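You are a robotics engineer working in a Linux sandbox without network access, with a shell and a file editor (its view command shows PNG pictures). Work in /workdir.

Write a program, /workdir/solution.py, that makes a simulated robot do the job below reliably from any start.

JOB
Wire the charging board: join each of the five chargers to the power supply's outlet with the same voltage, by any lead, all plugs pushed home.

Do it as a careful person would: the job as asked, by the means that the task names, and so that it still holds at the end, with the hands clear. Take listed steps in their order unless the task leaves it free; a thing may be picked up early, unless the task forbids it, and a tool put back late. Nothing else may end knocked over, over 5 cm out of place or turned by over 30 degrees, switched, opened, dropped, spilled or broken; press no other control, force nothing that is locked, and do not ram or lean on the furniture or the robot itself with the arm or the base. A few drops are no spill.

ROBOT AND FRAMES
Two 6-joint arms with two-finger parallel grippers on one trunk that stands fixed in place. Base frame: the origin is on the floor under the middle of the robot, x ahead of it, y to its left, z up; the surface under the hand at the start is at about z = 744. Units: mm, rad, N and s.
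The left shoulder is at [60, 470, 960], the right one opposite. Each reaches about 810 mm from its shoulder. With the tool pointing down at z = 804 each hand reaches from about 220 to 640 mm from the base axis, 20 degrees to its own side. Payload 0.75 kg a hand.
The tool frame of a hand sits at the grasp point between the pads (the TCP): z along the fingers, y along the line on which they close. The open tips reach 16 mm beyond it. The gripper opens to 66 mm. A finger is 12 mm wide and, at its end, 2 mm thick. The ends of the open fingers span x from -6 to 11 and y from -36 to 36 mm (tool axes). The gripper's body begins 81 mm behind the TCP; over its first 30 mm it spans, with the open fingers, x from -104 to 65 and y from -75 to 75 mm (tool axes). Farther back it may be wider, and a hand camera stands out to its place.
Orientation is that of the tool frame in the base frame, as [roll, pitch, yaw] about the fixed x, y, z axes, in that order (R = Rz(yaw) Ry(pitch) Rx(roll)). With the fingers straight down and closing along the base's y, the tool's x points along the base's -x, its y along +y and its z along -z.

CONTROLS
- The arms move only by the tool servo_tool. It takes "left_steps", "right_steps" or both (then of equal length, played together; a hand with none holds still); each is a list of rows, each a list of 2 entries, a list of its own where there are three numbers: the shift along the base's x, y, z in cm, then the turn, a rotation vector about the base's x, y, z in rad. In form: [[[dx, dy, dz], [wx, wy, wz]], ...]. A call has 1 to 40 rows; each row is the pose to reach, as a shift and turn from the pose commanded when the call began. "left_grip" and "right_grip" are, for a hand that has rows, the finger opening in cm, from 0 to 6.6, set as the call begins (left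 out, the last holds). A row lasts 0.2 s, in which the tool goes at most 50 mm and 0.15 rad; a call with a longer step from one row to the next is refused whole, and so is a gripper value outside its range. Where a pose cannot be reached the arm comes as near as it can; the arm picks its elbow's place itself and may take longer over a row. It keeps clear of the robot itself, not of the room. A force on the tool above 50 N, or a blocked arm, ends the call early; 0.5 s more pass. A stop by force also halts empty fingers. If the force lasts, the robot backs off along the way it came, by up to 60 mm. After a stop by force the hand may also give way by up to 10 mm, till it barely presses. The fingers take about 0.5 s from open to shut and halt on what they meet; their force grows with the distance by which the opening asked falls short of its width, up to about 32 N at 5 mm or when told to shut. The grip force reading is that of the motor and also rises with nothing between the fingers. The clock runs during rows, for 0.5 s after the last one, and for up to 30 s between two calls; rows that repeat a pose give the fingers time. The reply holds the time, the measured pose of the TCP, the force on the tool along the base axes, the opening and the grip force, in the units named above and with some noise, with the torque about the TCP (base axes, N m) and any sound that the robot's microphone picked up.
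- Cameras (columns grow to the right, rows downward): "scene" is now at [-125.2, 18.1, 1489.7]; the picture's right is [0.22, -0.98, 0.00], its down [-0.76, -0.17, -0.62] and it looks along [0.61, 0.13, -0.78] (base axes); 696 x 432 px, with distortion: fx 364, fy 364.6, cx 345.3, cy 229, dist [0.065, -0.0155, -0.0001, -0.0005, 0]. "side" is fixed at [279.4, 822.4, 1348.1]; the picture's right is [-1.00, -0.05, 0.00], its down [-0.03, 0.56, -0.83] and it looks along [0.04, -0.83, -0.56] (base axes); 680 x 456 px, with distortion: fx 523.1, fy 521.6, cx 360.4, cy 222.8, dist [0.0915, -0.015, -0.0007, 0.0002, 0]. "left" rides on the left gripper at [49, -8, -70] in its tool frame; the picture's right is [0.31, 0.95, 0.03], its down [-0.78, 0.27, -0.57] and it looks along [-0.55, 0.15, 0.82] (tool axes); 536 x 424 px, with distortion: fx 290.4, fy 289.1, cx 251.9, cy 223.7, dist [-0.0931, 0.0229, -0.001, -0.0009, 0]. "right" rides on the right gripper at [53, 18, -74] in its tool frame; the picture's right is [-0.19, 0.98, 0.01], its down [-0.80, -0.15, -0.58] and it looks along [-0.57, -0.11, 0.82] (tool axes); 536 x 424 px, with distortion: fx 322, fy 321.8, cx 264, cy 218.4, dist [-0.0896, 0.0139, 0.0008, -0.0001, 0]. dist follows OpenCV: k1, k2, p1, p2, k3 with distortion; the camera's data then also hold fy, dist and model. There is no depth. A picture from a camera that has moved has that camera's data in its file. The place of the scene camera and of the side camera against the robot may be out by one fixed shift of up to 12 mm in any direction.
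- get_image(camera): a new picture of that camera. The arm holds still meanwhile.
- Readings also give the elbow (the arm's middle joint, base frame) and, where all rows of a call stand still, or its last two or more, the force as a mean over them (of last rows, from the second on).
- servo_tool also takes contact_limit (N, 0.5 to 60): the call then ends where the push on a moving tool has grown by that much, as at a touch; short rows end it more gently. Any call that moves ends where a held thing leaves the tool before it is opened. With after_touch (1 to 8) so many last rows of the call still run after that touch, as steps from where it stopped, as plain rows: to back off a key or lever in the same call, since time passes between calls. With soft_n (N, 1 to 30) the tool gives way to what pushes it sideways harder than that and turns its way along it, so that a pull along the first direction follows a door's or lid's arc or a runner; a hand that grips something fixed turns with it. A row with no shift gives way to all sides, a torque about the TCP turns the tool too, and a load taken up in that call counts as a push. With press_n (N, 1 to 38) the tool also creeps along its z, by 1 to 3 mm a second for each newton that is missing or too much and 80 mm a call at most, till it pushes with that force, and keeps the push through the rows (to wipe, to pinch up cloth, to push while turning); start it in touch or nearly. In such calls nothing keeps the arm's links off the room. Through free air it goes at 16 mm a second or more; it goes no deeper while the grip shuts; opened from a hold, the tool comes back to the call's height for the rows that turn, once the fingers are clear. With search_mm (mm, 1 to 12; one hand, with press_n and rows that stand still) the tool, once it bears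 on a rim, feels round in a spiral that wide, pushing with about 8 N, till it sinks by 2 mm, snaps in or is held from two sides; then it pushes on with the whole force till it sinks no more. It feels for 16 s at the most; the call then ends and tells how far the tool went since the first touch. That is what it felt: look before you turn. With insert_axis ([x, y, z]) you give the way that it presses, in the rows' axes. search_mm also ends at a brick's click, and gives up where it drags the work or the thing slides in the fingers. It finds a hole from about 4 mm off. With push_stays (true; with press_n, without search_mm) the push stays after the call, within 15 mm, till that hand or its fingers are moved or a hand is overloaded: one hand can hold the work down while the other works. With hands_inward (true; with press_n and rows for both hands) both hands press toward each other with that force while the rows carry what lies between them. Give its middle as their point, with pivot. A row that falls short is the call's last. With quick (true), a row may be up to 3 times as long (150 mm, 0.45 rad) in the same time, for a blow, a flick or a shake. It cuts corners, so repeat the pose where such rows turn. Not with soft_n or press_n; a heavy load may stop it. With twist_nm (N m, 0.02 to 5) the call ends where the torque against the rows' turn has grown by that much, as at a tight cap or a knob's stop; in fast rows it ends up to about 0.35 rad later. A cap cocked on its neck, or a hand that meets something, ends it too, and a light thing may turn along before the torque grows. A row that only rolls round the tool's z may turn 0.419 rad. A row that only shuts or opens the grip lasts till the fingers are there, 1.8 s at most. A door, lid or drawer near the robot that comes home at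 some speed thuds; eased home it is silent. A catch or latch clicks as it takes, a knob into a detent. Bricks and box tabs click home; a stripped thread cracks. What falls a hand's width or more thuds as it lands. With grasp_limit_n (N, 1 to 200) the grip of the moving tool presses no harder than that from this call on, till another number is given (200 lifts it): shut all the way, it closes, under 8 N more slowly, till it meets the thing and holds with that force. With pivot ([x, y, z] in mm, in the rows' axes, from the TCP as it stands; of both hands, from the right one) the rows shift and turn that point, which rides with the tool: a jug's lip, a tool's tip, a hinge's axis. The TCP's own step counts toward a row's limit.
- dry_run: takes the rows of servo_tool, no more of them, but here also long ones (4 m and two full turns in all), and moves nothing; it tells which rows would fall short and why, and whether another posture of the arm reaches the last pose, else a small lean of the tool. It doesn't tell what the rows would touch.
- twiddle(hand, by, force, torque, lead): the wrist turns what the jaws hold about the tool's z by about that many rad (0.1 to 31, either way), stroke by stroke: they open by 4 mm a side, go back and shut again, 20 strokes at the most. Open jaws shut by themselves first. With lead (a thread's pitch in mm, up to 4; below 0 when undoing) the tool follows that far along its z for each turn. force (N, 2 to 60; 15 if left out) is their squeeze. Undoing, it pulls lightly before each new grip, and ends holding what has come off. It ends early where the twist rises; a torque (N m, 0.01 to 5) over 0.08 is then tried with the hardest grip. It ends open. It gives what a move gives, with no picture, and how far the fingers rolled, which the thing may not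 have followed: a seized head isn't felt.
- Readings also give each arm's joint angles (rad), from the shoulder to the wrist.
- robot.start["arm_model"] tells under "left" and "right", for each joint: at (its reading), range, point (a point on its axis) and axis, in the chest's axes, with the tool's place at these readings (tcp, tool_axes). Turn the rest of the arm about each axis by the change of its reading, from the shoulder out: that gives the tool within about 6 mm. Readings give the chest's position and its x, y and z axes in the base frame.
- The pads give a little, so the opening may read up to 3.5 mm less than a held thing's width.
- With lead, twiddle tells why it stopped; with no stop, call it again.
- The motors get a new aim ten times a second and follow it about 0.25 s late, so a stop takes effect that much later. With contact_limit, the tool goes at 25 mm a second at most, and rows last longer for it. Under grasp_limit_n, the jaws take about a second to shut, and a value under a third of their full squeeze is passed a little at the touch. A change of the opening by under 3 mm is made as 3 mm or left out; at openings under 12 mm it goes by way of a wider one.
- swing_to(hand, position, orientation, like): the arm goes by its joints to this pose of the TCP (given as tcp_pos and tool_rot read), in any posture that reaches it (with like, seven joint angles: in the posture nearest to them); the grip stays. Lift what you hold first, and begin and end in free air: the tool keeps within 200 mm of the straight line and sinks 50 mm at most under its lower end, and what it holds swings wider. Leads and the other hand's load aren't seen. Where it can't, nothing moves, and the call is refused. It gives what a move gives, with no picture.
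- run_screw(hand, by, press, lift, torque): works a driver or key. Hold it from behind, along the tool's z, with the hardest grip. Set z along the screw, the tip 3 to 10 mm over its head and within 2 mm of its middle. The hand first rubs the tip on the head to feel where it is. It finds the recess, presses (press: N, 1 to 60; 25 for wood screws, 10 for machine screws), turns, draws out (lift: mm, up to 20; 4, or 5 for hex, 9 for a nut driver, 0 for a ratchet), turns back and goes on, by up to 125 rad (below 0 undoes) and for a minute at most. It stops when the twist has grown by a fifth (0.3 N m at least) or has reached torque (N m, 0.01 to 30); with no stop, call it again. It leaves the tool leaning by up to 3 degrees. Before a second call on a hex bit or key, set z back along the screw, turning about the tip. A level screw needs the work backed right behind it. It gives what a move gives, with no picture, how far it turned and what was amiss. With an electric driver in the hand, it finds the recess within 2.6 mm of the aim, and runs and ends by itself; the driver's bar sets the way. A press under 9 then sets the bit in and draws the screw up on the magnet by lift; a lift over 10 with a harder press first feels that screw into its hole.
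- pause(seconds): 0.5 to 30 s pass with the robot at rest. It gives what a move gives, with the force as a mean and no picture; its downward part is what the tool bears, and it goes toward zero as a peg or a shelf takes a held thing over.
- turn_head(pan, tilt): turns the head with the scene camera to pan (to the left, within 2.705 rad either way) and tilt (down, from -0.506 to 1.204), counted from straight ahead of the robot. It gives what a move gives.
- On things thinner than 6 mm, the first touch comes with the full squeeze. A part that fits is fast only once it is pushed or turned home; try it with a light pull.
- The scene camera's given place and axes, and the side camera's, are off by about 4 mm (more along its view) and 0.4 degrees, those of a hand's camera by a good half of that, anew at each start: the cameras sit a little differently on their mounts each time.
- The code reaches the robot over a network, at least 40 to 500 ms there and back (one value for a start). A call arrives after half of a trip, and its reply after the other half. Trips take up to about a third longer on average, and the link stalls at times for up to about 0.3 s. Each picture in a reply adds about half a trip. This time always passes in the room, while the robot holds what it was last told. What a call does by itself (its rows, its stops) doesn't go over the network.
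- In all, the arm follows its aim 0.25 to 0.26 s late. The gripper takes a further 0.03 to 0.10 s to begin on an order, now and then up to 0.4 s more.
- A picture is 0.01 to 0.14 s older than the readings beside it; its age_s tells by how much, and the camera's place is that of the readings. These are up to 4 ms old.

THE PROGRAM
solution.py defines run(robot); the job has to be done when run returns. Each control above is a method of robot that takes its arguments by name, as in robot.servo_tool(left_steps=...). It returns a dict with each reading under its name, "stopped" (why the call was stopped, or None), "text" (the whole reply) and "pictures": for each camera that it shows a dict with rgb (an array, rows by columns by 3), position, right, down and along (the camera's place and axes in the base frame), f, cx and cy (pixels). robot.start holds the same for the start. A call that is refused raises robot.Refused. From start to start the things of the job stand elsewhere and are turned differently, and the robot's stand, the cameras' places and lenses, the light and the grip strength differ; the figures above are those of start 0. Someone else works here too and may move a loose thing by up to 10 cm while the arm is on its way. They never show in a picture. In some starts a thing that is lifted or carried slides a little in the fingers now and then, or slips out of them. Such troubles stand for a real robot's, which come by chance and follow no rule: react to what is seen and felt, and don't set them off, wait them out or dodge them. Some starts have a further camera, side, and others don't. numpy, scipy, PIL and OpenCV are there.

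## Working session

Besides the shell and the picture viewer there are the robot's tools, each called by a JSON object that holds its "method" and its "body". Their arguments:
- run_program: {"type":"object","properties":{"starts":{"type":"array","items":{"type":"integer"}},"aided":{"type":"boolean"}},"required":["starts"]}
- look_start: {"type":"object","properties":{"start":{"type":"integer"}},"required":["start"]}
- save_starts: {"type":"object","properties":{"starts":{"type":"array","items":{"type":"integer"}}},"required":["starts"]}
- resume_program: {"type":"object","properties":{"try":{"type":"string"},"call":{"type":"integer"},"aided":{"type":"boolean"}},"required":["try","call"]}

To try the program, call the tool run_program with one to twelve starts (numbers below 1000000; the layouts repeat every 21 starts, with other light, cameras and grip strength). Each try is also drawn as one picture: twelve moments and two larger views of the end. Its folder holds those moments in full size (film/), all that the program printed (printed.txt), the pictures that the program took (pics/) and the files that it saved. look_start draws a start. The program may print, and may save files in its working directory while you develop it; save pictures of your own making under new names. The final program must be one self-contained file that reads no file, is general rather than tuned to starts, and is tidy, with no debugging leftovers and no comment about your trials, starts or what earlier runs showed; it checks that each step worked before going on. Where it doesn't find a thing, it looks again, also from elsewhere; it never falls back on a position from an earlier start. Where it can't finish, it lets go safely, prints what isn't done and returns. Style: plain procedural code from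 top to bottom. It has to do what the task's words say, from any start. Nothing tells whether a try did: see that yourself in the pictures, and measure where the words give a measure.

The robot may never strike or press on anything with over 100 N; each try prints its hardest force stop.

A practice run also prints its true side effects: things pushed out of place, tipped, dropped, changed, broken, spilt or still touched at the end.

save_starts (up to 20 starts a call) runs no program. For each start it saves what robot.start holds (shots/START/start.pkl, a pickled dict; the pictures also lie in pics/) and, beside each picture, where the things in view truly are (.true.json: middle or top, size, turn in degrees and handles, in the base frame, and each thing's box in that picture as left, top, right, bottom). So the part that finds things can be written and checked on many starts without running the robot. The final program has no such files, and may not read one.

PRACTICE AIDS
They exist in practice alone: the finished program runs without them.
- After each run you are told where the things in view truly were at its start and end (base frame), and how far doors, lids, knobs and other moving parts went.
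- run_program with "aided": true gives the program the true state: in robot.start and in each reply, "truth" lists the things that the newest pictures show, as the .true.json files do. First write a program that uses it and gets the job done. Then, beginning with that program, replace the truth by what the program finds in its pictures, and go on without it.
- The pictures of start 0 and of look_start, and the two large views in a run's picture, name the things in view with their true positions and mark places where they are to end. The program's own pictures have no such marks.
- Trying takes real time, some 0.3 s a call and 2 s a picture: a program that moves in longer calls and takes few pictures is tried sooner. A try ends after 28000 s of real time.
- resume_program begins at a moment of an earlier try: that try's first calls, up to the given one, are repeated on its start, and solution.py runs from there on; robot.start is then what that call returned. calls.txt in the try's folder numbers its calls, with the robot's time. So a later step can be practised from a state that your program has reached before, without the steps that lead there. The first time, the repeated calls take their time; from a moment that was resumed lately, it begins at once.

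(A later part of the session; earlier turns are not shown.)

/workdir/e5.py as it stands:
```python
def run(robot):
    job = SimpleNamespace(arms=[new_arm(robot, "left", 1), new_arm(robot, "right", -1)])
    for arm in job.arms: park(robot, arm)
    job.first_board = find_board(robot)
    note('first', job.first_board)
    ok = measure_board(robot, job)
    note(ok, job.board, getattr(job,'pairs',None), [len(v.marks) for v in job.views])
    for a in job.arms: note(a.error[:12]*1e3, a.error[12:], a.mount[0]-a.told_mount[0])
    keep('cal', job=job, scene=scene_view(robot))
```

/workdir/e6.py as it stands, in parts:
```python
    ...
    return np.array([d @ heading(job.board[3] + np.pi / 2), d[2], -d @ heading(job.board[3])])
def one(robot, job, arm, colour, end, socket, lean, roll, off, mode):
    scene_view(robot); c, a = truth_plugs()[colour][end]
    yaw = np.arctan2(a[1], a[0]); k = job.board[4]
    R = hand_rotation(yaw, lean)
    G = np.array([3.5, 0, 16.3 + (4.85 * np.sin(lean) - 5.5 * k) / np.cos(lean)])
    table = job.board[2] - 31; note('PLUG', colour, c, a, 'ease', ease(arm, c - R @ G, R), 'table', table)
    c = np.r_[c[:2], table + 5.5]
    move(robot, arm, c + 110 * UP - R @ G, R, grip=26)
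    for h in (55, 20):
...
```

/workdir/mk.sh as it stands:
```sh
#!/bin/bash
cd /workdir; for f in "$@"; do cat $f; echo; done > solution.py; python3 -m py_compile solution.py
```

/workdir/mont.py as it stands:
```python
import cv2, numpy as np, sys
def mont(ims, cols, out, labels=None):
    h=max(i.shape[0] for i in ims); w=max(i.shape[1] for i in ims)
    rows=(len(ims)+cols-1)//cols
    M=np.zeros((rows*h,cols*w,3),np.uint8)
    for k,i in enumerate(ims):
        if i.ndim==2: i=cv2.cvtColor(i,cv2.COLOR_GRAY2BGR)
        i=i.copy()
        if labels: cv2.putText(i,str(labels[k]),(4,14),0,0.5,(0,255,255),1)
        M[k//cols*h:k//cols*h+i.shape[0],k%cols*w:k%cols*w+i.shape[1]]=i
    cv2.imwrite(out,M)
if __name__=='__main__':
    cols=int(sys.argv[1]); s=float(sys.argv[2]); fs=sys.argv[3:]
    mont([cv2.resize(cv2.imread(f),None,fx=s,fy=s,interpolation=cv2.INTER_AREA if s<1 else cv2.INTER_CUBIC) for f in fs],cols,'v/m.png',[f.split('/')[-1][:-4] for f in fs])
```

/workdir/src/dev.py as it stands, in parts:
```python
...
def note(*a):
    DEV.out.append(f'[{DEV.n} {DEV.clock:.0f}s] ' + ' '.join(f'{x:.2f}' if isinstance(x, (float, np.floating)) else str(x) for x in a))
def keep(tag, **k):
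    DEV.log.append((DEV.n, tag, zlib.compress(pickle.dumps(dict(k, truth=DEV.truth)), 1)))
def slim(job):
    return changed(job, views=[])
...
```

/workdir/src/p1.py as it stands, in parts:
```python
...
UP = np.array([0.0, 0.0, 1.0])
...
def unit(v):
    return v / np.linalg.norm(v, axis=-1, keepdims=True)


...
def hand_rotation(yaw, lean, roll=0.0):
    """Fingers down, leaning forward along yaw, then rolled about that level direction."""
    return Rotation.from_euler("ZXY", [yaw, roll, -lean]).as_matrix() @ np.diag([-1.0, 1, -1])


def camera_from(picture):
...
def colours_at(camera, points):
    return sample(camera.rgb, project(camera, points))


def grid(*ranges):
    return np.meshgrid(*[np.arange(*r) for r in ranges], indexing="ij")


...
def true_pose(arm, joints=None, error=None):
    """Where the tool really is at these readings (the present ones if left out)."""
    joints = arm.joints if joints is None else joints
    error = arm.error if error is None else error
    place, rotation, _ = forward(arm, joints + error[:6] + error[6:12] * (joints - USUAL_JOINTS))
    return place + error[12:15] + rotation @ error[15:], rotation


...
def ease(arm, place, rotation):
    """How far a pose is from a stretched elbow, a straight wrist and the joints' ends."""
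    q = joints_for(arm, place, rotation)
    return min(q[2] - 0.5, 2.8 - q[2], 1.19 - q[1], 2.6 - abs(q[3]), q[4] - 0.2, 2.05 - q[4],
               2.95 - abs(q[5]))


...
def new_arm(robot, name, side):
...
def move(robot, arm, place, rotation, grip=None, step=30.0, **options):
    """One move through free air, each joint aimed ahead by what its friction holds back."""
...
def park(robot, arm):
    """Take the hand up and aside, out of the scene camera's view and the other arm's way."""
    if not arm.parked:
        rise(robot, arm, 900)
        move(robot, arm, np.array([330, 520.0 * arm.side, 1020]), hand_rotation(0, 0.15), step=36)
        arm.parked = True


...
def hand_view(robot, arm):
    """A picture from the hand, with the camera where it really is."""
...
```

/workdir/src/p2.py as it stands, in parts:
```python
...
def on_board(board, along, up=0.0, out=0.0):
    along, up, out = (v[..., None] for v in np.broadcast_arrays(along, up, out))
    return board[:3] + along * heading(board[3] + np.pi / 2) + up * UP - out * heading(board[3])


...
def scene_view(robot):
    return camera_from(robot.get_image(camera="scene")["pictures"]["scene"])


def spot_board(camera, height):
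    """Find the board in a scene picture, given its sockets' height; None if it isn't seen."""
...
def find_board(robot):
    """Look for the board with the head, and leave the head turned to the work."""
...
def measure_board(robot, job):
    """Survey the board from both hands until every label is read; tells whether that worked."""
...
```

View /workdir/runs/008_start0/film.png

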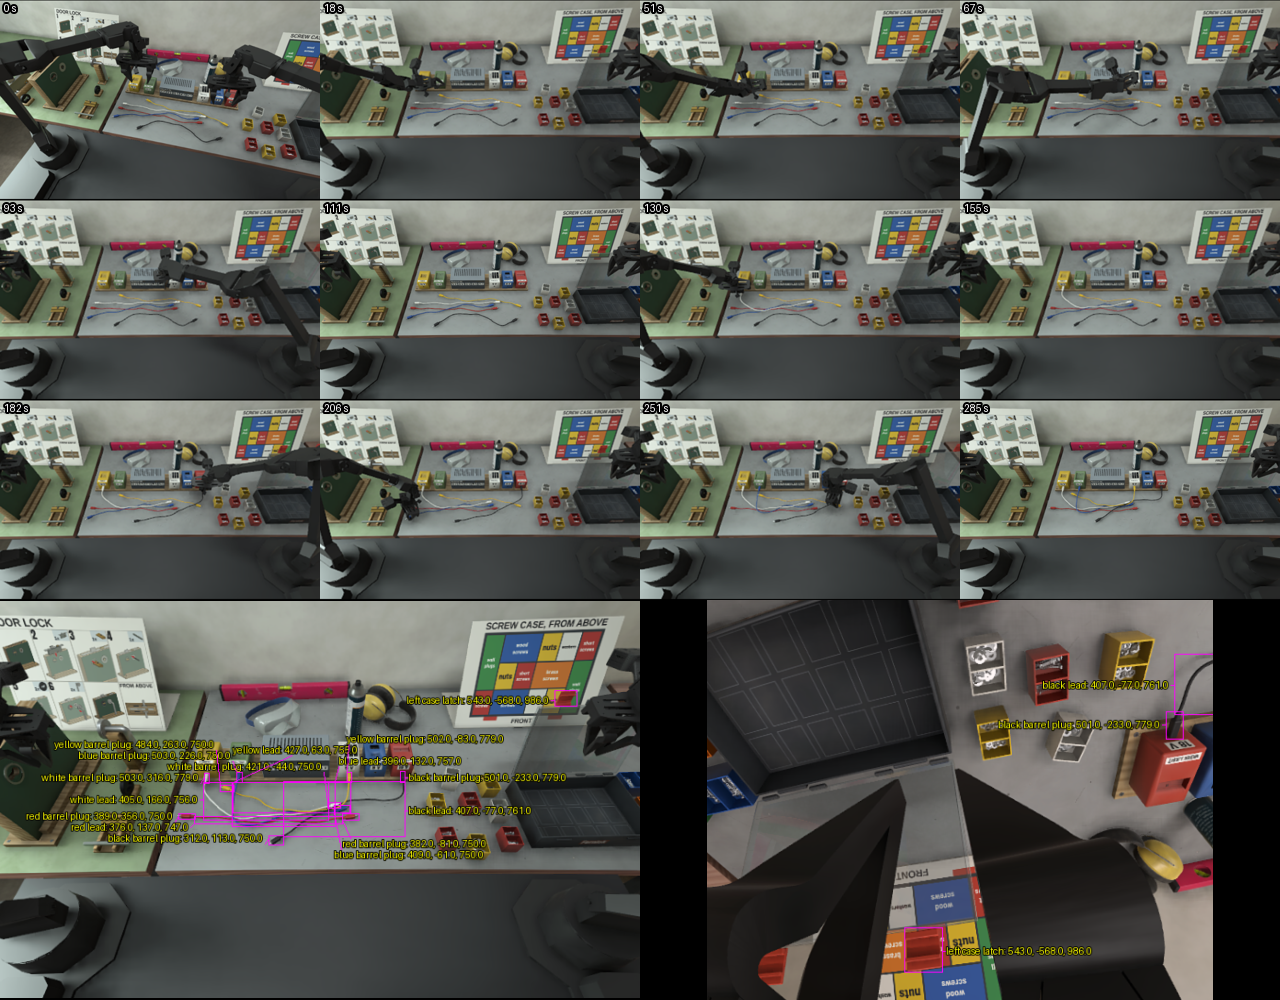

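```bash
cd /workdir && cat > lg.py <<'E'
import pickle, zlib, sys, numpy as np, cv2, glob
from mont import mont
np.set_printoptions(precision=2, suppress=True, linewidth=200)
def load(run, tags=None):
    out=[]
    for n,t,z in pickle.load(open(f'{run}/log.pkl','rb')):
        if tags is None or t in tags:
            d=pickle.loads(zlib.decompress(z)); d['n']=n; d['tag']=t; out.append(d)
    return out
def truth_plugs(T):
    T = T if isinstance(T, list) else T['things']
    out = {}
    for t in T:
        if t['name'].endswith('lead'):
            c = t['name'].split()[0]; K = np.array(t['corners'])
            for p in T:
                if p['name'] == c + ' barrel plug':
                    m = np.array(p['centre']); k = K[np.linalg.norm(K - m, axis=1).argmin()]
                    out.setdefault(c, []).append((m, (m - k)/np.linalg.norm(m-k)))
    for c in out: out[c].sort(key=lambda v: -v[0][1])
    return out
def bgr(rgb,g=1): return np.ascontiguousarray(np.uint8(255*(np.clip(rgb,0,255)/255)**g)[...,::-1])
E
python3 - <<'E'
from lg import *
L=[d for d in load('runs/008_start0') if 'view' in d]
sel=[d for d in L if d['n']<=72 or 81<=d['n']<=81 or 88<=d['n']<=125]
mont([cv2.resize(bgr(d['view'].rgb,.75),None,fx=.72,fy=.72,interpolation=cv2.INTER_AREA) for d in sel],5,'v/m.png',[f"{d['n']} {d['tag']}" for d in sel])
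E
```

```text
(no output)
```

View /workdir/v/m.png

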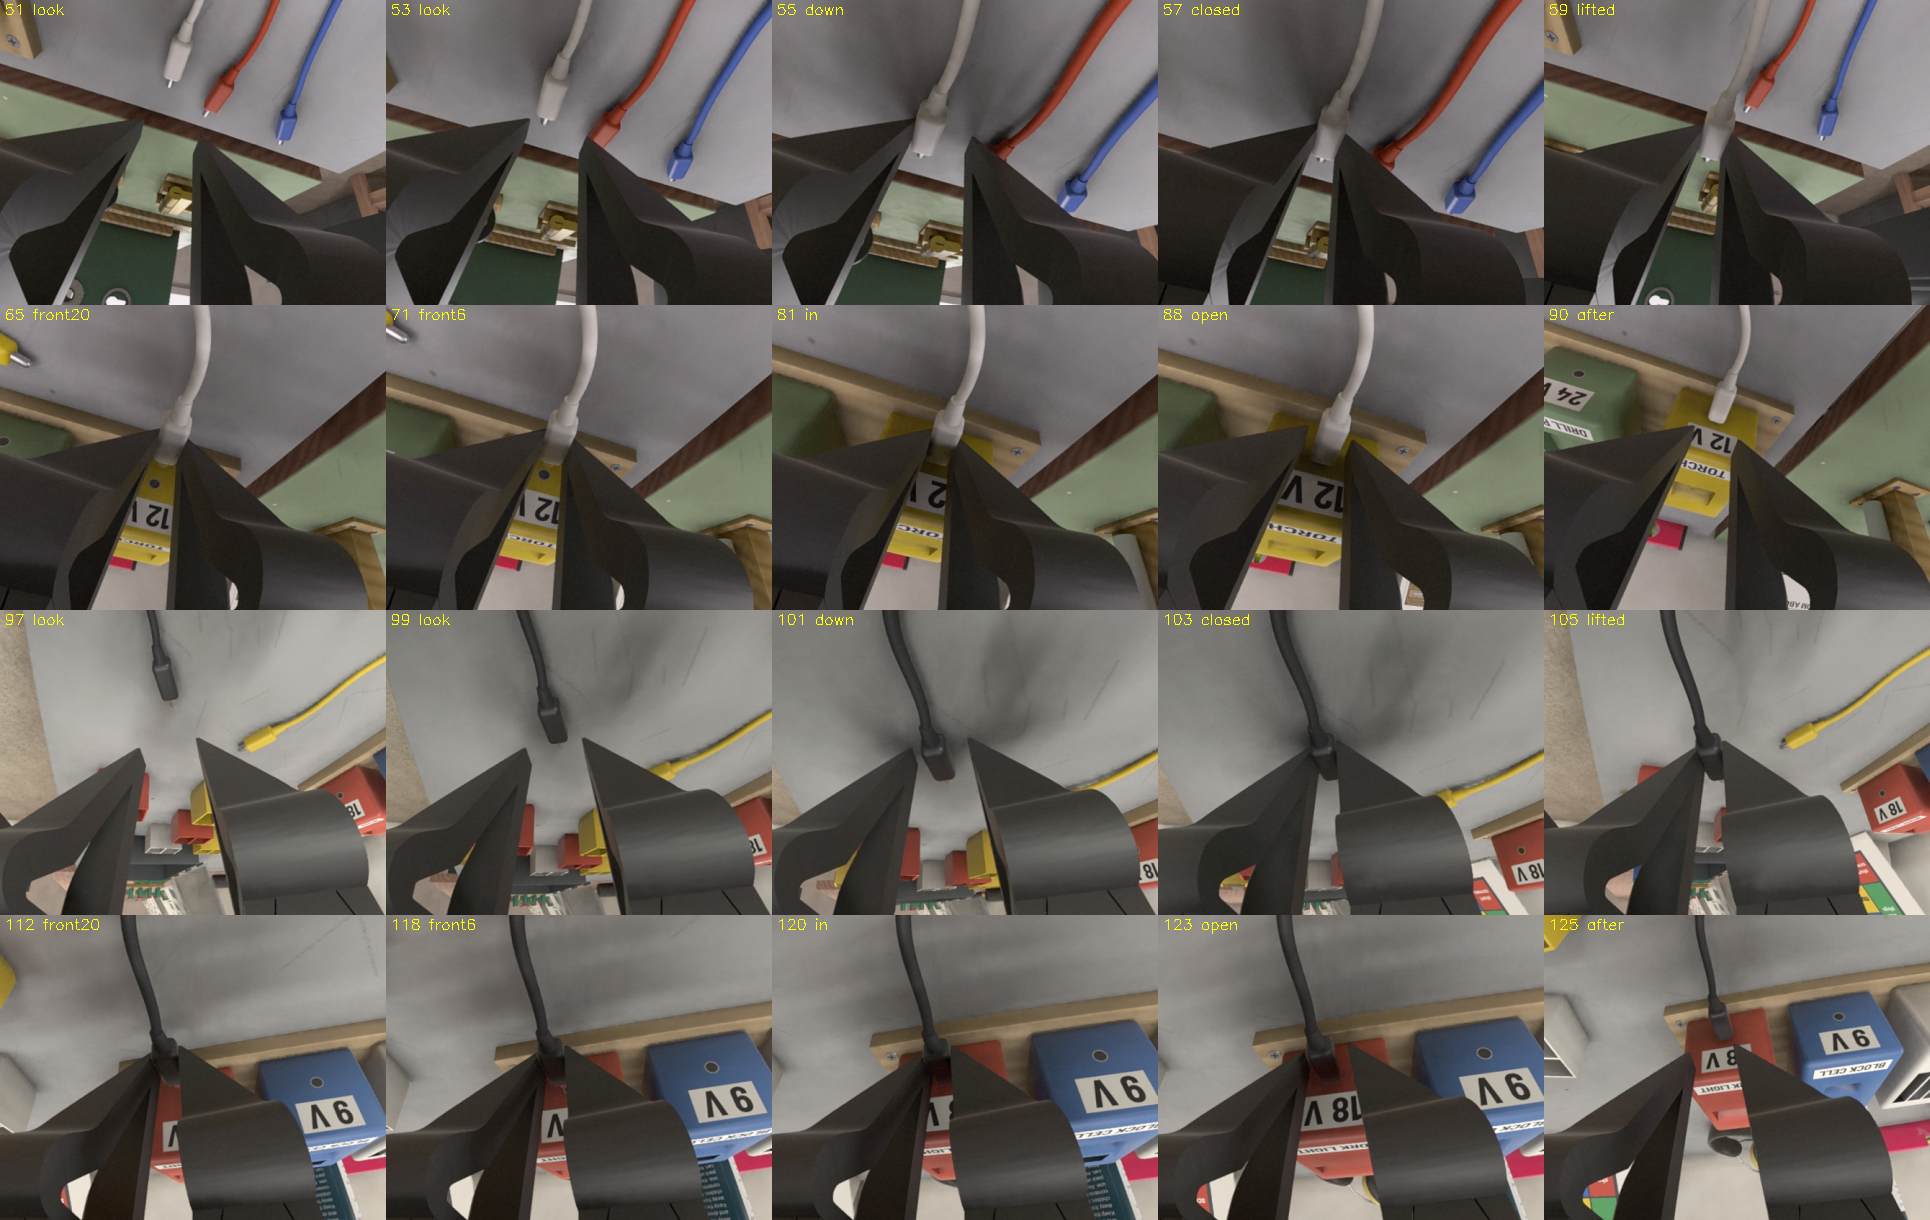

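```bash
cd /workdir && sed -i "s/extra = r\['text'\].split('head pan, tilt')\[-1\].split('\\\\n', 1)\[1:\]/extra = [l[:95] for l in r['text'].split('head pan, tilt')[-1].split('\\\\n')[1:] if not l.startswith('stops so far') and 'as much as was asked' not in l]/; s/extra += \[l for l in r\['text'\].split('\\\\n') if 'sound' in l or 'heard' in l\]/extra += [l for l in r['text'].split('\\\\n') if 'first touch' in l]/" src/dev.py && grep -n extra src/dev.py && ./mk.sh src/p1.py src/p2.py e5.py src/dev.py
```

```text
20:                extra = [l[:95] for l in r['text'].split('head pan, tilt')[-1].split('\n')[1:] if not l.startswith('stops so far') and 'as much as was asked' not in l]
21:                extra += [l for l in r['text'].split('\n') if 'first touch' in l]
22:                if extra: note('REPLY', k, extra)
```

```bash
cd /workdir && cat > ld.py <<'E'
import os
for _f in ('p1','p2','p3','p4'):
    if os.path.exists(f'/workdir/src/{_f}.py'): exec(compile(open(f'/workdir/src/{_f}.py').read(),f'src/{_f}.py','exec'))
from lg import *
E
cat > g1.py <<'E'
from ld import *
import json
S=[]
for s in range(40):
    st=pickle.load(open(f'shots/{s}/start.pkl','rb')); cam=camera_from(st['pictures']['scene'])
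    T=truth_plugs(json.load(open(f'shots/{s}/pics/000_scene.true.json')))
    z=np.median([m[2] for v in T.values() for m,a in v])
    b=spot_board(cam,z+30.3)
    S.append((s,cam,b,T))
pickle.dump(S,open('S40.pkl','wb'))
ims=[]
for s,cam,b,T in S[:21]:
    if b is None: print(s,'none'); continue
    out,al=grid((-20,330,2.),(470,-520,-2.))
    ims.append(bgr(colours_at(cam,on_board(b,al,-30.3,out))))
mont(ims,4,'v/m.png',list(range(21)))
E
python3 g1.py
```

```text
2 none
```

View /workdir/v/m.png

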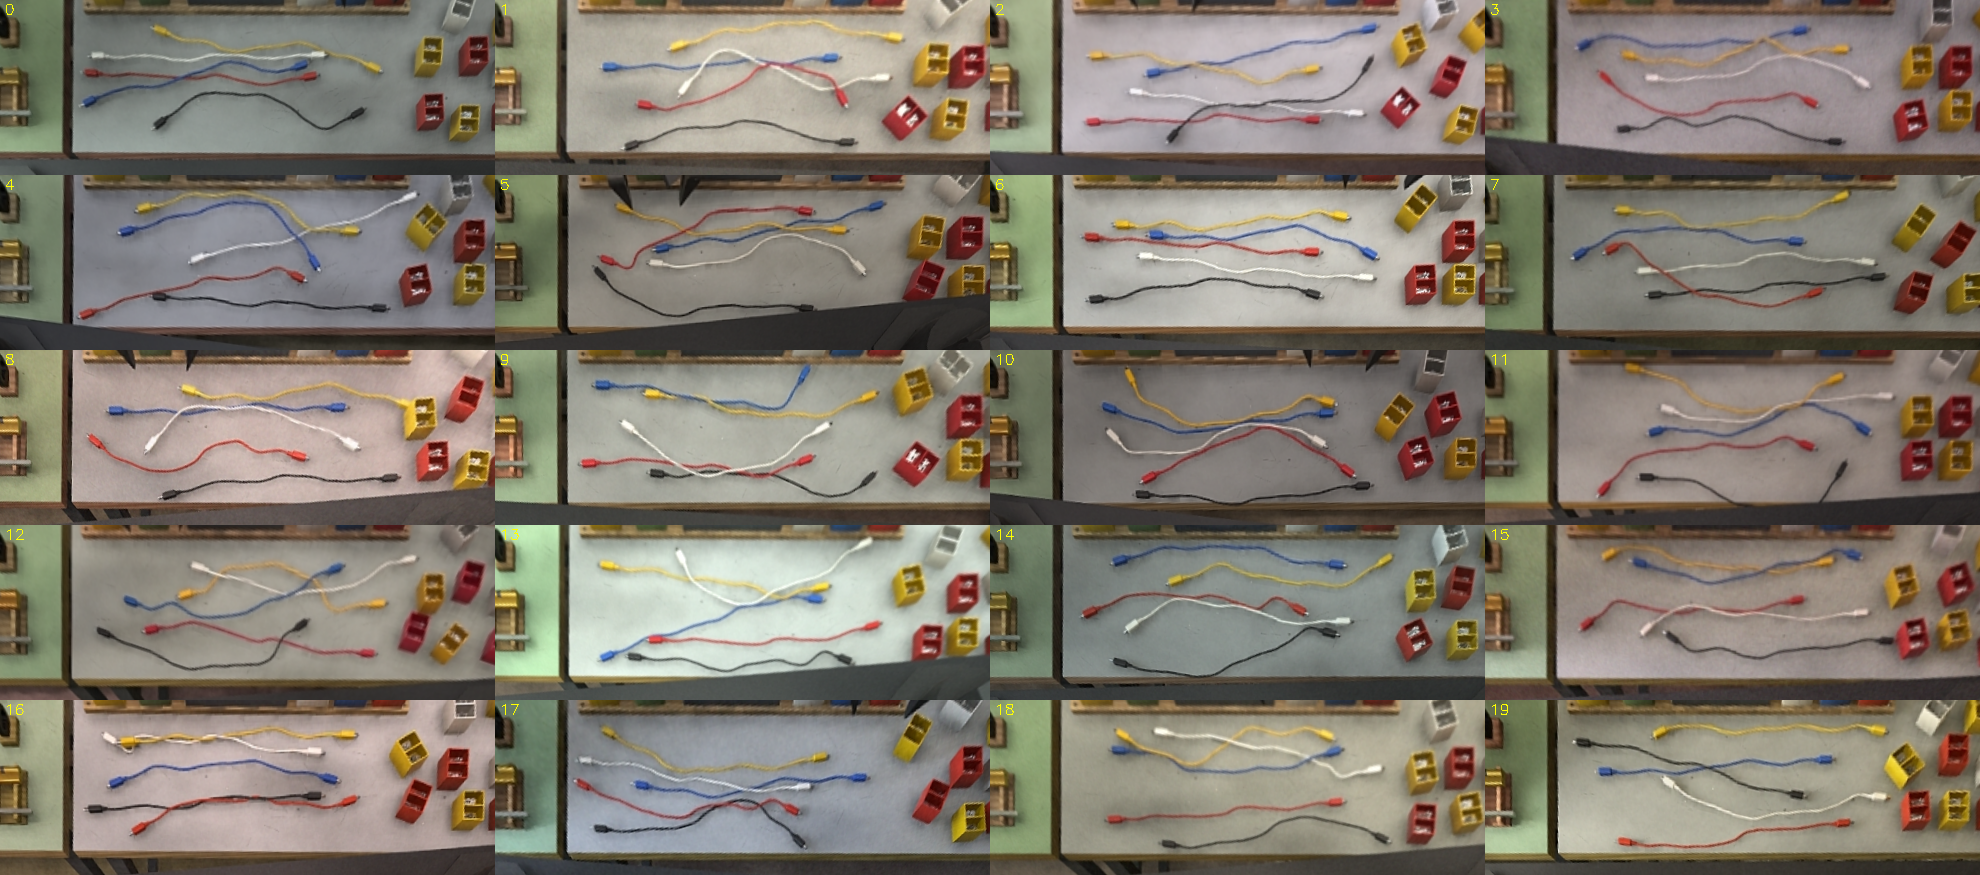

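```bash
cd /workdir && cat > g2.py <<'E'
from ld import *
S=pickle.load(open('S40.pkl','rb'))
R={}
for s,cam,b,T in S:
    if b is None: continue
    z=b[2]-30.3
    x,y=grid((150,620,1.),(-600,520,1.))
    im=colours_at(cam,np.stack([x,y,x*0+z],-1))
    bg=cv2.medianBlur(np.uint8(im),61).astype(np.float32)+1
    rel=im/bg-1
    mag=cv2.GaussianBlur(np.linalg.norm(rel,axis=2),(0,0),3)
    P=np.array([m for v in T.values() for m,a in v])
    best=max(((dx,dy) for dx in range(-25,26) for dy in range(-25,26)),key=lambda d: np.log(.05+mag[np.int32(P[:,0]-150+d[0]),np.int32(P[:,1]+600+d[1])]).sum())
    r=cv2.GaussianBlur(rel,(0,0),1.5)
    for c,v in T.items():
        for m,a in v: R.setdefault(c,[]).append(r[int(m[0]-150+best[0]),int(m[1]+600+best[1])])
for c,v in R.items():
    v=np.array(v); n=np.linalg.norm(v,axis=1); u=unit(np.median(unit(v),0))
    print(c,np.median(v,0),'norm',np.percentile(n,[0,5,50,95,100]),'angle',np.degrees(np.percentile(np.arccos(np.clip(unit(v)@u,-1,1)),[50,90,97,100])))
E
python3 g2.py
```

```text
black [-0.63 -0.64 -0.64] norm [0.6  0.91 1.1  1.23 1.37] angle [0.38 1.1  1.22 1.62]
red [ 0.06 -0.57 -0.61] norm [0.62 0.69 0.84 1.07 1.14] angle [ 7.27 17.54 28.83 37.37]
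white [0.48 0.47 0.46] norm [0.1  0.26 0.81 1.2  1.58] angle [  2.86   7.19   8.83 175.02]
blue [-0.59 -0.41  0.01] norm [0.47 0.58 0.72 0.91 0.95] angle [ 6.05 18.55 20.95 52.46]
yellow [ 0.34  0.14 -0.56] norm [0.44 0.56 0.73 0.9  1.12] angle [16.76 40.24 44.96 62.06]
```

```bash
cd /workdir && python3 - <<'E'
s=open('e6.py').read()
head=s[:s.index('def one(')]
open('src/devt.py','w').write(head)
E
cat > e7.py <<'E'
def run(robot):
    job = SimpleNamespace(arms=[new_arm(robot, "left", 1), new_arm(robot, "right", -1)])
    for arm in job.arms: park(robot, arm)
    job.first_board = find_board(robot)
    ok = measure_board(robot, job)
    note(ok, job.board, [len(v.marks) for v in job.views]); keep('cal', job=slim(job), scene=scene_view(robot))
    T = truth_plugs(); k = job.board[4]; lean = .4
    G = np.array([3.5, 0, 16.3 + (4.85 * np.sin(lean) - 5.5 * k) / np.cos(lean)])
    for end, arm in enumerate(job.arms):
        for colour in T:
            if len(T[colour]) < 2: continue
            c, a = T[colour][end]; c0 = c; c = np.r_[c[:2], job.board[2] - 29.5 * k]; yaw = np.arctan2(a[1], a[0])
            for roll in (0, .2, -.2):
                R = hand_rotation(yaw, lean, roll)
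                if min(ease(arm, c + h * UP - R @ G, R) for h in (15, 90)) > 0.02: break
            else: note('skip', colour, end); continue
            move(robot, arm, c + 90 * UP - R @ G, R, grip=26); V = []
            for h in (55, 20):
                move(robot, arm, c + h * UP - R @ G, R); V.append(hand_view(robot, arm))
            keep('plug', views=V, colour=colour, c=c, c0=c0, a=a)
            move(robot, arm, c + 80 * UP - R @ G, R)
        park(robot, arm)
E
./mk.sh src/p1.py src/p2.py src/devt.py e7.py src/dev.py
```

```text
(no output)
```

{"method": "run_program", "body": {"starts": [10,14,17,18,9,16,2,13], "aided": true}}

```text
start 10: the program ran to its end; ended at 152 s after 103 calls; force stops 0; side effects: none; picture: runs/009_start10/film.png
truly, at the start (base frame, mm): black lead middle [296.0, -168.0, 734.0]; black barrel plug middle [296.0, 50.0, 737.0], turned 135.0 degrees; black barrel plug middle [310.0, -375.0, 737.0], turned -103.0 degrees; red lead middle [317.0, -33.0, 735.0]; red barrel plug middle [309.0, 186.0, 737.0], turned -1.0 degrees; red barrel plug middle [340.0, -245.0, 737.0], turned -64.0 degrees; white lead middle [332.0, -83.0, 737.0]; white barrel plug middle [385.0, 112.0, 737.0], turned 30.0 degrees; white barrel plug middle [404.0, -275.0, 737.0], turned 171.0 degrees; blue lead middle [455.0, -50.0, 737.0]; blue barrel plug middle [466.0, 167.0, 737.0], turned 30.0 degrees; blue barrel plug middle [512.0, -234.0, 737.0], turned -108.0 degrees; yellow lead middle [440.0, -151.0, 735.0]; yellow barrel plug middle [453.0, 67.0, 737.0], turned 125.0 degrees; yellow barrel plug middle [473.0, -364.0, 737.0], turned -168.0 degrees; insert box middle [473.0, -443.0, 752.0], turned -69.0 degrees
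truly, at the end (base frame, mm): black lead middle [296.0, -168.0, 734.0]; black barrel plug middle [296.0, 50.0, 737.0], turned 135.0 degrees; black barrel plug middle [310.0, -375.0, 737.0], turned -103.0 degrees; red lead middle [317.0, -33.0, 735.0]; red barrel plug middle [309.0, 186.0, 737.0], turned -1.0 degrees; red barrel plug middle [340.0, -245.0, 737.0], turned -64.0 degrees; white lead middle [332.0, -83.0, 737.0]; white barrel plug middle [385.0, 112.0, 737.0], turned 30.0 degrees; white barrel plug middle [404.0, -275.0, 737.0], turned 171.0 degrees; blue lead middle [455.0, -50.0, 737.0]; blue barrel plug middle [466.0, 167.0, 737.0], turned 30.0 degrees; blue barrel plug middle [512.0, -234.0, 737.0], turned -108.0 degrees; yellow lead middle [440.0, -151.0, 735.0]; yellow barrel plug middle [453.0, 67.0, 737.0], turned 125.0 degrees; yellow barrel plug middle [473.0, -364.0, 737.0], turned -168.0 degrees; insert box middle [346.0, -552.0, 752.0], turned -88.0 degrees

start 14: the program ran to its end; ended at 180 s after 109 calls; force stops 1, the hardest at 54 N; side effects: none; picture: runs/009_start14/film.png
truly, at the start (base frame, mm): black lead middle [248.0, -135.0, 740.0]; black barrel plug middle [274.0, 80.0, 743.0], turned -35.0 degrees; black barrel plug middle [234.0, -342.0, 743.0], turned -35.0 degrees; red lead middle [289.0, -184.0, 739.0]; red barrel plug middle [305.0, 35.0, 743.0], turned -129.0 degrees; red barrel plug middle [296.0, -403.0, 743.0], turned 43.0 degrees; white lead middle [399.0, -203.0, 742.0]; white barrel plug middle [464.0, -30.0, 743.0], turned 22.0 degrees; white barrel plug middle [462.0, -402.0, 743.0], turned -35.0 degrees; blue lead middle [335.0, -77.0, 739.0]; blue barrel plug middle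 [280.0, 135.0, 743.0], turned -64.0 degrees; blue barrel plug middle [359.0, -292.0, 743.0], turned 32.0 degrees; yellow lead middle [413.0, -96.0, 740.0]; yellow barrel plug middle [461.0, 118.0, 743.0], turned -152.0 degrees; yellow barrel plug middle [382.0, -307.0, 743.0], turned -84.0 degrees; insert box middle [359.0, -473.0, 756.0], turned -83.0 degrees
truly, at the end (base frame, mm): black lead middle [248.0, -135.0, 740.0]; black barrel plug middle [274.0, 80.0, 743.0], turned -35.0 degrees; black barrel plug middle [234.0, -342.0, 743.0], turned -35.0 degrees; red lead middle [289.0, -184.0, 739.0]; red barrel plug middle [305.0, 35.0, 743.0], turned -129.0 degrees; red barrel plug middle [296.0, -403.0, 743.0], turned 43.0 degrees; white lead middle [399.0, -203.0, 742.0]; white barrel plug middle [464.0, -30.0, 743.0], turned 22.0 degrees; white barrel plug middle [462.0, -402.0, 743.0], turned -35.0 degrees; blue lead middle [335.0, -77.0, 739.0]; blue barrel plug middle [280.0, 135.0, 743.0], turned -64.0 degrees; blue barrel plug middle [359.0, -292.0, 743.0], turned 32.0 degrees; yellow lead middle [413.0, -96.0, 740.0]; yellow barrel plug middle [461.0, 118.0, 743.0], turned -152.0 degrees; yellow barrel plug middle [382.0, -307.0, 743.0], turned -84.0 degrees; insert box middle [335.0, -578.0, 756.0], turned -94.0 degrees

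start 17: the program ran to its end; ended at 186 s after 109 calls; force stops 0; side effects: none; picture: runs/009_start17/film.png
truly, at the start (base frame, mm): black lead middle [350.0, 16.0, 748.0]; black barrel plug middle [353.0, 236.0, 749.0], turned 39.0 degrees; black barrel plug middle [344.0, -204.0, 750.0], turned -92.0 degrees; red lead middle [338.0, -58.0, 750.0]; red barrel plug middle [307.0, 152.0, 749.0], turned 146.0 degrees; red barrel plug middle [328.0, -273.0, 749.0], turned -151.0 degrees; white lead middle [469.0, 3.0, 748.0]; white barrel plug middle [489.0, 193.0, 751.0], turned 144.0 degrees; white barrel plug middle [431.0, -211.0, 750.0], turned 172.0 degrees; blue lead middle [417.0, -25.0, 746.0]; blue barrel plug middle [403.0, 189.0, 749.0], turned -143.0 degrees; blue barrel plug middle [376.0, -239.0, 749.0], turned 46.0 degrees; yellow lead middle [479.0, -61.0, 748.0]; yellow barrel plug middle [476.0, 158.0, 757.0], turned -18.0 degrees; yellow barrel plug middle [461.0, -280.0, 749.0], turned -4.0 degrees; insert box middle [399.0, -391.0, 764.0], turned -64.0 degrees
truly, at the end (base frame, mm): black lead middle [350.0, 16.0, 748.0]; black barrel plug middle [353.0, 236.0, 749.0], turned 39.0 degrees; black barrel plug middle [344.0, -204.0, 750.0], turned -92.0 degrees; red lead middle [338.0, -58.0, 750.0]; red barrel plug middle [307.0, 152.0, 749.0], turned 146.0 degrees; red barrel plug middle [328.0, -273.0, 749.0], turned -151.0 degrees; white lead middle [469.0, 3.0, 748.0]; white barrel plug middle [489.0, 193.0, 751.0], turned 144.0 degrees; white barrel plug middle [431.0, -211.0, 750.0], turned 172.0 degrees; blue lead middle [417.0, -25.0, 746.0]; blue barrel plug middle [403.0, 189.0, 749.0],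 turned -143.0 degrees; blue barrel plug middle [376.0, -239.0, 749.0], turned 46.0 degrees; yellow lead middle [479.0, -61.0, 748.0]; yellow barrel plug middle [476.0, 158.0, 757.0], turned -18.0 degrees; yellow barrel plug middle [461.0, -280.0, 749.0], turned -4.0 degrees; left case latch middle [539.0, -676.0, 982.0], turned to 85.0 degrees (shut 0.0, open 85.0)
truly, parts that move: left case latch turns from 0 (shut) to 85 (open) degrees: 85 at the start, 85 to 85 on the way, 85 at the end

start 18: the program ran to its end; ended at 187 s after 107 calls; force stops 0; side effects: none; picture: runs/009_start18/film.png
truly, at the start (base frame, mm): black lead middle [322.0, 113.0, 744.0]; black barrel plug middle [285.0, 321.0, 747.0], turned 176.0 degrees; black barrel plug middle [291.0, -75.0, 747.0], turned -156.0 degrees; red lead middle [343.0, 153.0, 745.0]; red barrel plug middle [370.0, 363.0, 747.0], turned 168.0 degrees; red barrel plug middle [352.0, -56.0, 747.0], turned -110.0 degrees; white lead middle [401.0, 143.0, 745.0]; white barrel plug middle [417.0, 360.0, 747.0], turned 28.0 degrees; white barrel plug middle [398.0, -75.0, 747.0], turned -50.0 degrees; blue lead middle [394.0, 31.0, 744.0]; blue barrel plug middle [378.0, 246.0, 747.0], turned 164.0 degrees; blue barrel plug middle [426.0, -184.0, 747.0], turned -14.0 degrees; yellow lead middle [436.0, 112.0, 744.0]; yellow barrel plug middle [478.0, 320.0, 747.0], turned 141.0 degrees; yellow barrel plug middle [460.0, -102.0, 747.0], turned -4.0 degrees; insert box middle [377.0, -321.0, 763.0], turned -109.0 degrees
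truly, at the end (base frame, mm): black lead middle [322.0, 113.0, 744.0]; black barrel plug middle [285.0, 321.0, 747.0], turned 176.0 degrees; black barrel plug middle [291.0, -75.0, 747.0], turned -156.0 degrees; red lead middle [343.0, 153.0, 745.0]; red barrel plug middle [370.0, 363.0, 747.0], turned 168.0 degrees; red barrel plug middle [352.0, -56.0, 747.0], turned -110.0 degrees; white lead middle [401.0, 143.0, 745.0]; white barrel plug middle [417.0, 360.0, 747.0], turned 28.0 degrees; white barrel plug middle [398.0, -75.0, 747.0], turned -50.0 degrees; blue lead middle [394.0, 31.0, 744.0]; blue barrel plug middle [378.0, 246.0, 747.0], turned 164.0 degrees; blue barrel plug middle [426.0, -184.0, 747.0], turned -14.0 degrees; yellow lead middle [436.0, 112.0, 744.0]; yellow barrel plug middle [478.0, 320.0, 747.0], turned 141.0 degrees; yellow barrel plug middle [460.0, -102.0, 747.0], turned -4.0 degrees; lock cylinder middle [364.0, 523.0, 765.0], turned -86.0 degrees

start 9: the program ran to its end; ended at 165 s after 93 calls; force stops 0; side effects: none; picture: runs/009_start9/film.png
truly, at the start (base frame, mm): black lead middle [265.0, -201.0, 748.0]; black barrel plug middle [254.0, 18.0, 752.0], turned -112.0 degrees; black barrel plug middle [250.0, -421.0, 752.0], turned -71.0 degrees; red lead middle [328.0, -39.0, 748.0]; red barrel plug middle [372.0, 157.0, 752.0], turned 109.0 degrees; red barrel plug middle [309.0, -244.0, 752.0], turned -84.0 degrees; white lead middle [396.0, -149.0, 750.0]; white barrel plug middle [357.0, 46.0, 752.0], turned 132.0 degrees; white barrel plug middle [324.0, -350.0, 752.0], turned -59.0 degrees; blue lead middle [417.0, -110.0, 748.0]; blue barrel plug middle [430.0, 110.0, 752.0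], turned -121.0 degrees; blue barrel plug middle [398.0, -330.0, 752.0], turned 57.0 degrees; yellow lead middle [435.0, -254.0, 748.0]; yellow barrel plug middle [458.0, -38.0, 752.0], turned 129.0 degrees; yellow barrel plug middle [392.0, -466.0, 752.0], turned -22.0 degrees; insert box middle [350.0, -479.0, 767.0], turned -91.0 degrees
truly, at the end (base frame, mm): black lead middle [265.0, -201.0, 748.0]; black barrel plug middle [254.0, 18.0, 752.0], turned -112.0 degrees; black barrel plug middle [250.0, -421.0, 752.0], turned -71.0 degrees; red lead middle [328.0, -39.0, 748.0]; red barrel plug middle [372.0, 157.0, 752.0], turned 109.0 degrees; red barrel plug middle [309.0, -244.0, 752.0], turned -84.0 degrees; white lead middle [396.0, -149.0, 750.0]; white barrel plug middle [357.0, 46.0, 752.0], turned 132.0 degrees; white barrel plug middle [324.0, -350.0, 752.0], turned -59.0 degrees; blue lead middle [417.0, -110.0, 748.0]; blue barrel plug middle [430.0, 110.0, 752.0], turned -121.0 degrees; blue barrel plug middle [398.0, -330.0, 752.0], turned 57.0 degrees; yellow lead middle [435.0, -254.0, 748.0]; yellow barrel plug middle [458.0, -38.0, 752.0], turned 129.0 degrees; yellow barrel plug middle [392.0, -466.0, 752.0], turned -22.0 degrees; insert box middle [327.0, -483.0, 767.0], turned -92.0 degrees

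start 16: the program ran to its end; ended at 176 s after 107 calls; force stops 0; side effects: none; picture: runs/009_start16/film.png
truly, at the start (base frame, mm): black lead middle [297.0, -134.0, 735.0]; black barrel plug middle [330.0, 74.0, 738.0], turned 122.0 degrees; black barrel plug middle [300.0, -352.0, 738.0], turned -117.0 degrees; red lead middle [387.0, 39.0, 735.0]; red barrel plug middle [365.0, 242.0, 738.0], turned 116.0 degrees; red barrel plug middle [390.0, -178.0, 738.0], turned -19.0 degrees; white lead middle [369.0, -86.0, 736.0]; white barrel plug middle [348.0, 123.0, 739.0], turned 128.0 degrees; white barrel plug middle [357.0, -304.0, 738.0], turned 150.0 degrees; blue lead middle [458.0, -84.0, 737.0]; blue barrel plug middle [481.0, 129.0, 738.0], turned 148.0 degrees; blue barrel plug middle [474.0, -297.0, 738.0], turned 135.0 degrees; yellow lead middle [476.0, -23.0, 735.0]; yellow barrel plug middle [499.0, 189.0, 738.0], turned 106.0 degrees; yellow barrel plug middle [463.0, -240.0, 738.0], turned 34.0 degrees; insert box middle [291.0, -397.0, 754.0], turned -81.0 degrees
truly, at the end (base frame, mm): black lead middle [297.0, -134.0, 735.0]; black barrel plug middle [330.0, 74.0, 738.0], turned 122.0 degrees; black barrel plug middle [300.0, -352.0, 738.0], turned -117.0 degrees; red lead middle [387.0, 39.0, 735.0]; red barrel plug middle [365.0, 242.0, 738.0], turned 116.0 degrees; red barrel plug middle [390.0, -178.0, 738.0], turned -19.0 degrees; white lead middle [369.0, -86.0, 736.0]; white barrel plug middle [348.0, 123.0, 739.0], turned 128.0 degrees; white barrel plug middle [357.0, -304.0, 738.0], turned 150.0 degrees; blue lead middle [458.0, -84.0, 737.0]; blue barrel plug middle [481.0, 129.0, 738.0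], turned 148.0 degrees; blue barrel plug middle [474.0, -297.0, 738.0], turned 135.0 degrees; yellow lead middle [476.0, -23.0, 735.0]; yellow barrel plug middle [499.0, 189.0, 738.0], turned 106.0 degrees; yellow barrel plug middle [463.0, -240.0, 738.0], turned 34.0 degrees; left case latch middle [545.0, -667.0, 976.0], turned to 85.0 degrees (shut 0.0, open 85.0)
truly, parts that move: left case latch turns from 0 (shut) to 85 (open) degrees: 85 at the start, 85 to 85 on the way, 85 at the end

start 2: the program ran to its end; ended at 157 s after 103 calls; force stops 0; side effects: none; picture: runs/009_start2/film.png
truly, at the start (base frame, mm): black lead middle [309.0, 58.0, 749.0]; black barrel plug middle [298.0, 265.0, 753.0], turned 69.0 degrees; black barrel plug middle [256.0, -152.0, 753.0], turned -108.0 degrees; red lead middle [340.0, 82.0, 749.0]; red barrel plug middle [367.0, 301.0, 753.0], turned 132.0 degrees; red barrel plug middle [313.0, -137.0, 753.0], turned -18.0 degrees; white lead middle [349.0, -21.0, 749.0]; white barrel plug middle [380.0, 197.0, 753.0], turned -175.0 degrees; white barrel plug middle [319.0, -240.0, 753.0], turned -6.0 degrees; blue lead middle [460.0, -74.0, 749.0]; blue barrel plug middle [525.0, 129.0, 753.0], turned 93.0 degrees; blue barrel plug middle [390.0, -275.0, 753.0], turned -106.0 degrees; yellow lead middle [413.0, 118.0, 750.0]; yellow barrel plug middle [505.0, 282.0, 753.0], turned 100.0 degrees; yellow barrel plug middle [390.0, -93.0, 753.0], turned -85.0 degrees; insert box middle [278.0, -309.0, 768.0], turned -123.0 degrees
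truly, at the end (base frame, mm): black lead middle [309.0, 58.0, 749.0]; black barrel plug middle [298.0, 265.0, 753.0], turned 69.0 degrees; black barrel plug middle [256.0, -152.0, 753.0], turned -108.0 degrees; red lead middle [340.0, 82.0, 749.0]; red barrel plug middle [367.0, 301.0, 753.0], turned 132.0 degrees; red barrel plug middle [313.0, -137.0, 753.0], turned -18.0 degrees; white lead middle [349.0, -21.0, 749.0]; white barrel plug middle [380.0, 197.0, 753.0], turned -175.0 degrees; white barrel plug middle [319.0, -240.0, 753.0], turned -6.0 degrees; blue lead middle [460.0, -74.0, 749.0]; blue barrel plug middle [525.0, 129.0, 753.0], turned 93.0 degrees; blue barrel plug middle [390.0, -275.0, 753.0], turned -106.0 degrees; yellow lead middle [413.0, 118.0, 750.0]; yellow barrel plug middle [505.0, 282.0, 753.0], turned 100.0 degrees; yellow barrel plug middle [390.0, -93.0, 753.0], turned -85.0 degrees; left case latch middle [520.0, -601.0, 973.0], turned to 85.0 degrees (shut 0.0, open 85.0)
truly, parts that move: left case latch turns from 0 (shut) to 85 (open) degrees: 85 at the start, 85 to 85 on the way, 85 at the end

start 13: the program ran to its end; ended at 184 s after 99 calls; force stops 0; side effects: none; picture: runs/009_start13/film.png
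truly, at the start (base frame, mm): black lead middle [300.0, 34.0, 750.0]; black barrel plug middle [359.0, 236.0, 752.0], turned 138.0 degrees; black barrel plug middle [347.0, -157.0, 753.0], turned -60.0 degrees; red lead middle [329.0, -72.0, 749.0]; red barrel plug middle [358.0, 141.0, 752.0], turned -45.0 degrees; red barrel plug middle [283.0, -285.0, 752.0], turned 38.0 degrees; white lead middle [432.0, -170.0, 751.0]; white barrel plug middle [474.0, 39.0, 753.0], turned 69.0 degrees; white barrel plug middle [461.0, -380.0, 752.0], turned 99.0 degrees; blue lead middle [401.0, -28.0, 751.0]; blue barrel plug middle [417.0, 178.0, 753.0], turned 152.0 degrees; blue barrel plug middle [453.0, -233.0, 754.0], turned -72.0 degrees; yellow lead middle [434.0, -125.0, 750.0]; yellow barrel plug middle [422.0, 68.0, 752.0], turned -164.0 degrees; yellow barrel plug middle [378.0, -312.0, 753.0], turned -180.0 degrees; insert box middle [307.0, -372.0, 767.0], turned -109.0 degrees
truly, at the end (base frame, mm): black lead middle [300.0, 34.0, 750.0]; black barrel plug middle [359.0, 236.0, 752.0], turned 138.0 degrees; black barrel plug middle [347.0, -157.0, 753.0], turned -60.0 degrees; red lead middle [329.0, -72.0, 749.0]; red barrel plug middle [358.0, 141.0, 752.0], turned -45.0 degrees; red barrel plug middle [283.0, -285.0, 752.0], turned 38.0 degrees; white lead middle [432.0, -170.0, 751.0]; white barrel plug middle [474.0, 39.0, 753.0], turned 69.0 degrees; white barrel plug middle [461.0, -380.0, 752.0], turned 99.0 degrees; blue lead middle [401.0, -28.0, 751.0]; blue barrel plug middle [417.0, 178.0, 753.0], turned 152.0 degrees; blue barrel plug middle [453.0, -233.0, 754.0], turned -72.0 degrees; yellow lead middle [434.0, -125.0, 750.0]; yellow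 barrel plug middle [422.0, 68.0, 752.0], turned -164.0 degrees; yellow barrel plug middle [378.0, -312.0, 753.0], turned -180.0 degrees; insert box middle [364.0, -554.0, 767.0], turned -99.0 degrees
```

```bash
cd /workdir && for s in 10 14 17 18 9 16 2 13; do echo == $s; cut -c1-190 runs/009_start$s/notes.txt | grep -v cpu; done; python3 - <<'E'
from ld import *
for d in load('runs/009_start14',['plug']): print(d['n'],d['colour'],d['c'],d['a'],d['views'][1].joints)
E
```

```text
== 10
[44 86s] True [530.38 -86.34 771.29   0.06   1.07  -1.21  -0.63  -0.17   0.34   0.64   1.03] [11, 4, 4, 6, 10, 12, 11, 7, 10, 8, 5, 5, 7, 10, 9, 10, 4]
[69 114s] skip yellow 0
== 14
[44 92s] True [ 504.86 -132.35  773.52   -0.08    1.03   -0.65   -0.28    0.      0.25    0.28    0.37] [8, 8, 4, 8, 8, 12, 9, 9, 8, 5, 4, 5, 6, 7, 10, 10, 8]
[93 161s] REPLY servo_tool ['stopped in row 2 (right hand): the force on the tool passed its limit at 54 N (the readings are']
== 17
[44 92s] True [526.84 -64.33 781.7   -0.09   1.06  -0.81  -0.47  -0.23   0.19   0.44   0.84] [8, 6, 4, 7, 8, 8, 9, 8, 11, 8, 5, 8, 7, 9, 11, 12, 4]
== 18
[46 101s] True [542.78  80.76 776.04   0.07   1.    -0.35  -0.26  -0.22   0.11   0.28   0.52] [14, 9, 4, 4, 8, 8, 10, 11, 4, 11, 8, 5, 5, 6, 12, 11, 10]
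[86 152s] skip red 1
== 9
[46 105s] True [ 512.53 -136.54  783.83   -0.08    1.07   -0.32   -0.04   -0.11   -0.      0.1     0.35] [9, 8, 4, 8, 8, 6, 9, 11, 14, 10, 4, 7, 3, 9, 11, 13, 13]
[47 105s] skip black 0
[53 116s] skip white 0
[59 122s] skip yellow 0
== 16
[48 104s] True [534.75 -33.55 767.62  -0.06   1.02   0.17   0.13  -0.13  -0.18  -0.06  -0.01] [7, 9, 3, 5, 8, 12, 11, 6, 5, 10, 9, 4, 4, 4, 8, 10, 12, 4]
[61 122s] skip white 0
== 2
[44 84s] True [541.29  27.62 782.72  -0.1    1.06  -0.67  -0.39  -0.23   0.13   0.35   0.73] [9, 7, 5, 4, 7, 10, 9, 11, 5, 15, 3, 4, 7, 7, 13, 12, 13]
[63 108s] skip blue 0
== 13
[46 102s] True [540.74 -35.81 781.85  -0.06   1.    -0.74  -0.3   -0.06   0.22   0.32   0.52] [10, 9, 4, 6, 8, 12, 11, 6, 7, 13, 8, 5, 5, 7, 9, 11, 10, 6]
[59 123s] skip white 0
[65 131s] skip yellow 0
50 black [274.   80.  743.1] [0.14 0.99 0.05] [ 1.2   0.82  1.33 -0.28  1.31  2.69]
56 red [305.   35.  743.1] [0.05 1.   0.05] [ 1.17  1.04  0.9  -0.25  1.54  2.7 ]
62 white [464.  -30.  743.1] [0.93 0.37 0.  ] [ 1.04  1.14  0.7  -0.48  1.05  1.59]
68 blue [280.  135.  743.1] [-0.33  0.94  0.05] [0.99 0.78 1.45 0.   1.34 2.81]
74 yellow [461.  118.  743.1] [0.24 0.97 0.05] [ 0.88  1.07  0.84 -0.41  1.46  2.25]
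82 black [ 234.  -342.   743.1] [-0.47 -0.88  0.05] [ 0.66  0.37  2.29 -0.08  0.94  2.67]
88 red [ 296.  -403.   743.1] [ 0.14 -0.99  0.05] [ 0.6   0.29  2.43 -0.66  0.7   2.52]
94 white [ 462.  -402.   743.1] [ 0.37 -0.93  0.05] [ 0.4   0.47  1.91 -0.66  0.83  2.01]
100 blue [ 359.  -292.   743.1] [-0.2  -0.98  0.05] [ 0.71  0.55  1.88 -0.37  1.05  2.65]
106 yellow [ 382.  -307.   743.1] [ 0.09 -0.99 -0.05] [ 0.68  0.54  1.91 -0.49  0.97  2.42]
```

```bash
cd /workdir && python3 - <<'E'
from ld import *
L=load('runs/009_start14'); d=[d for d in L if d['n']==94][0]; job=L[0]['job']
for v in d['views']:
    p,R=true_pose(v.arm,v.joints); print(p,R[:,2])
import glob
print(sorted(glob.glob('runs/009_start14/film/*')))
mont([bgr(L[0]['scene'].rgb)]+[bgr(v.rgb) for v in d['views']],3,'v/m.png')
E
sed -n 90,96p runs/009_start14/calls.txt
```

```text
[ 461.99 -400.38  812.73] [ 0.15 -0.36 -0.92]
[ 463.9  -398.15  804.82] [ 0.18 -0.37 -0.91]
['runs/009_start14/film/00_0s.png', 'runs/009_start14/film/01_7s.png', 'runs/009_start14/film/02_27s.png', 'runs/009_start14/film/03_42s.png', 'runs/009_start14/film/04_54s.png', 'runs/009_start14/film/05_77s.png', 'runs/009_start14/film/06_92s.png', 'runs/009_start14/film/07_107s.png', 'runs/009_start14/film/08_123s.png', 'runs/009_start14/film/09_141s.png', 'runs/009_start14/film/10_167s.png', 'runs/009_start14/film/11_180s.png']
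90 158.2 s servo_tool
91 159.3 s servo_tool
92 159.5 s get_image
93 161.2 s servo_tool
94 161.3 s get_image
95 162.6 s servo_tool
96 164.7 s servo_tool
```

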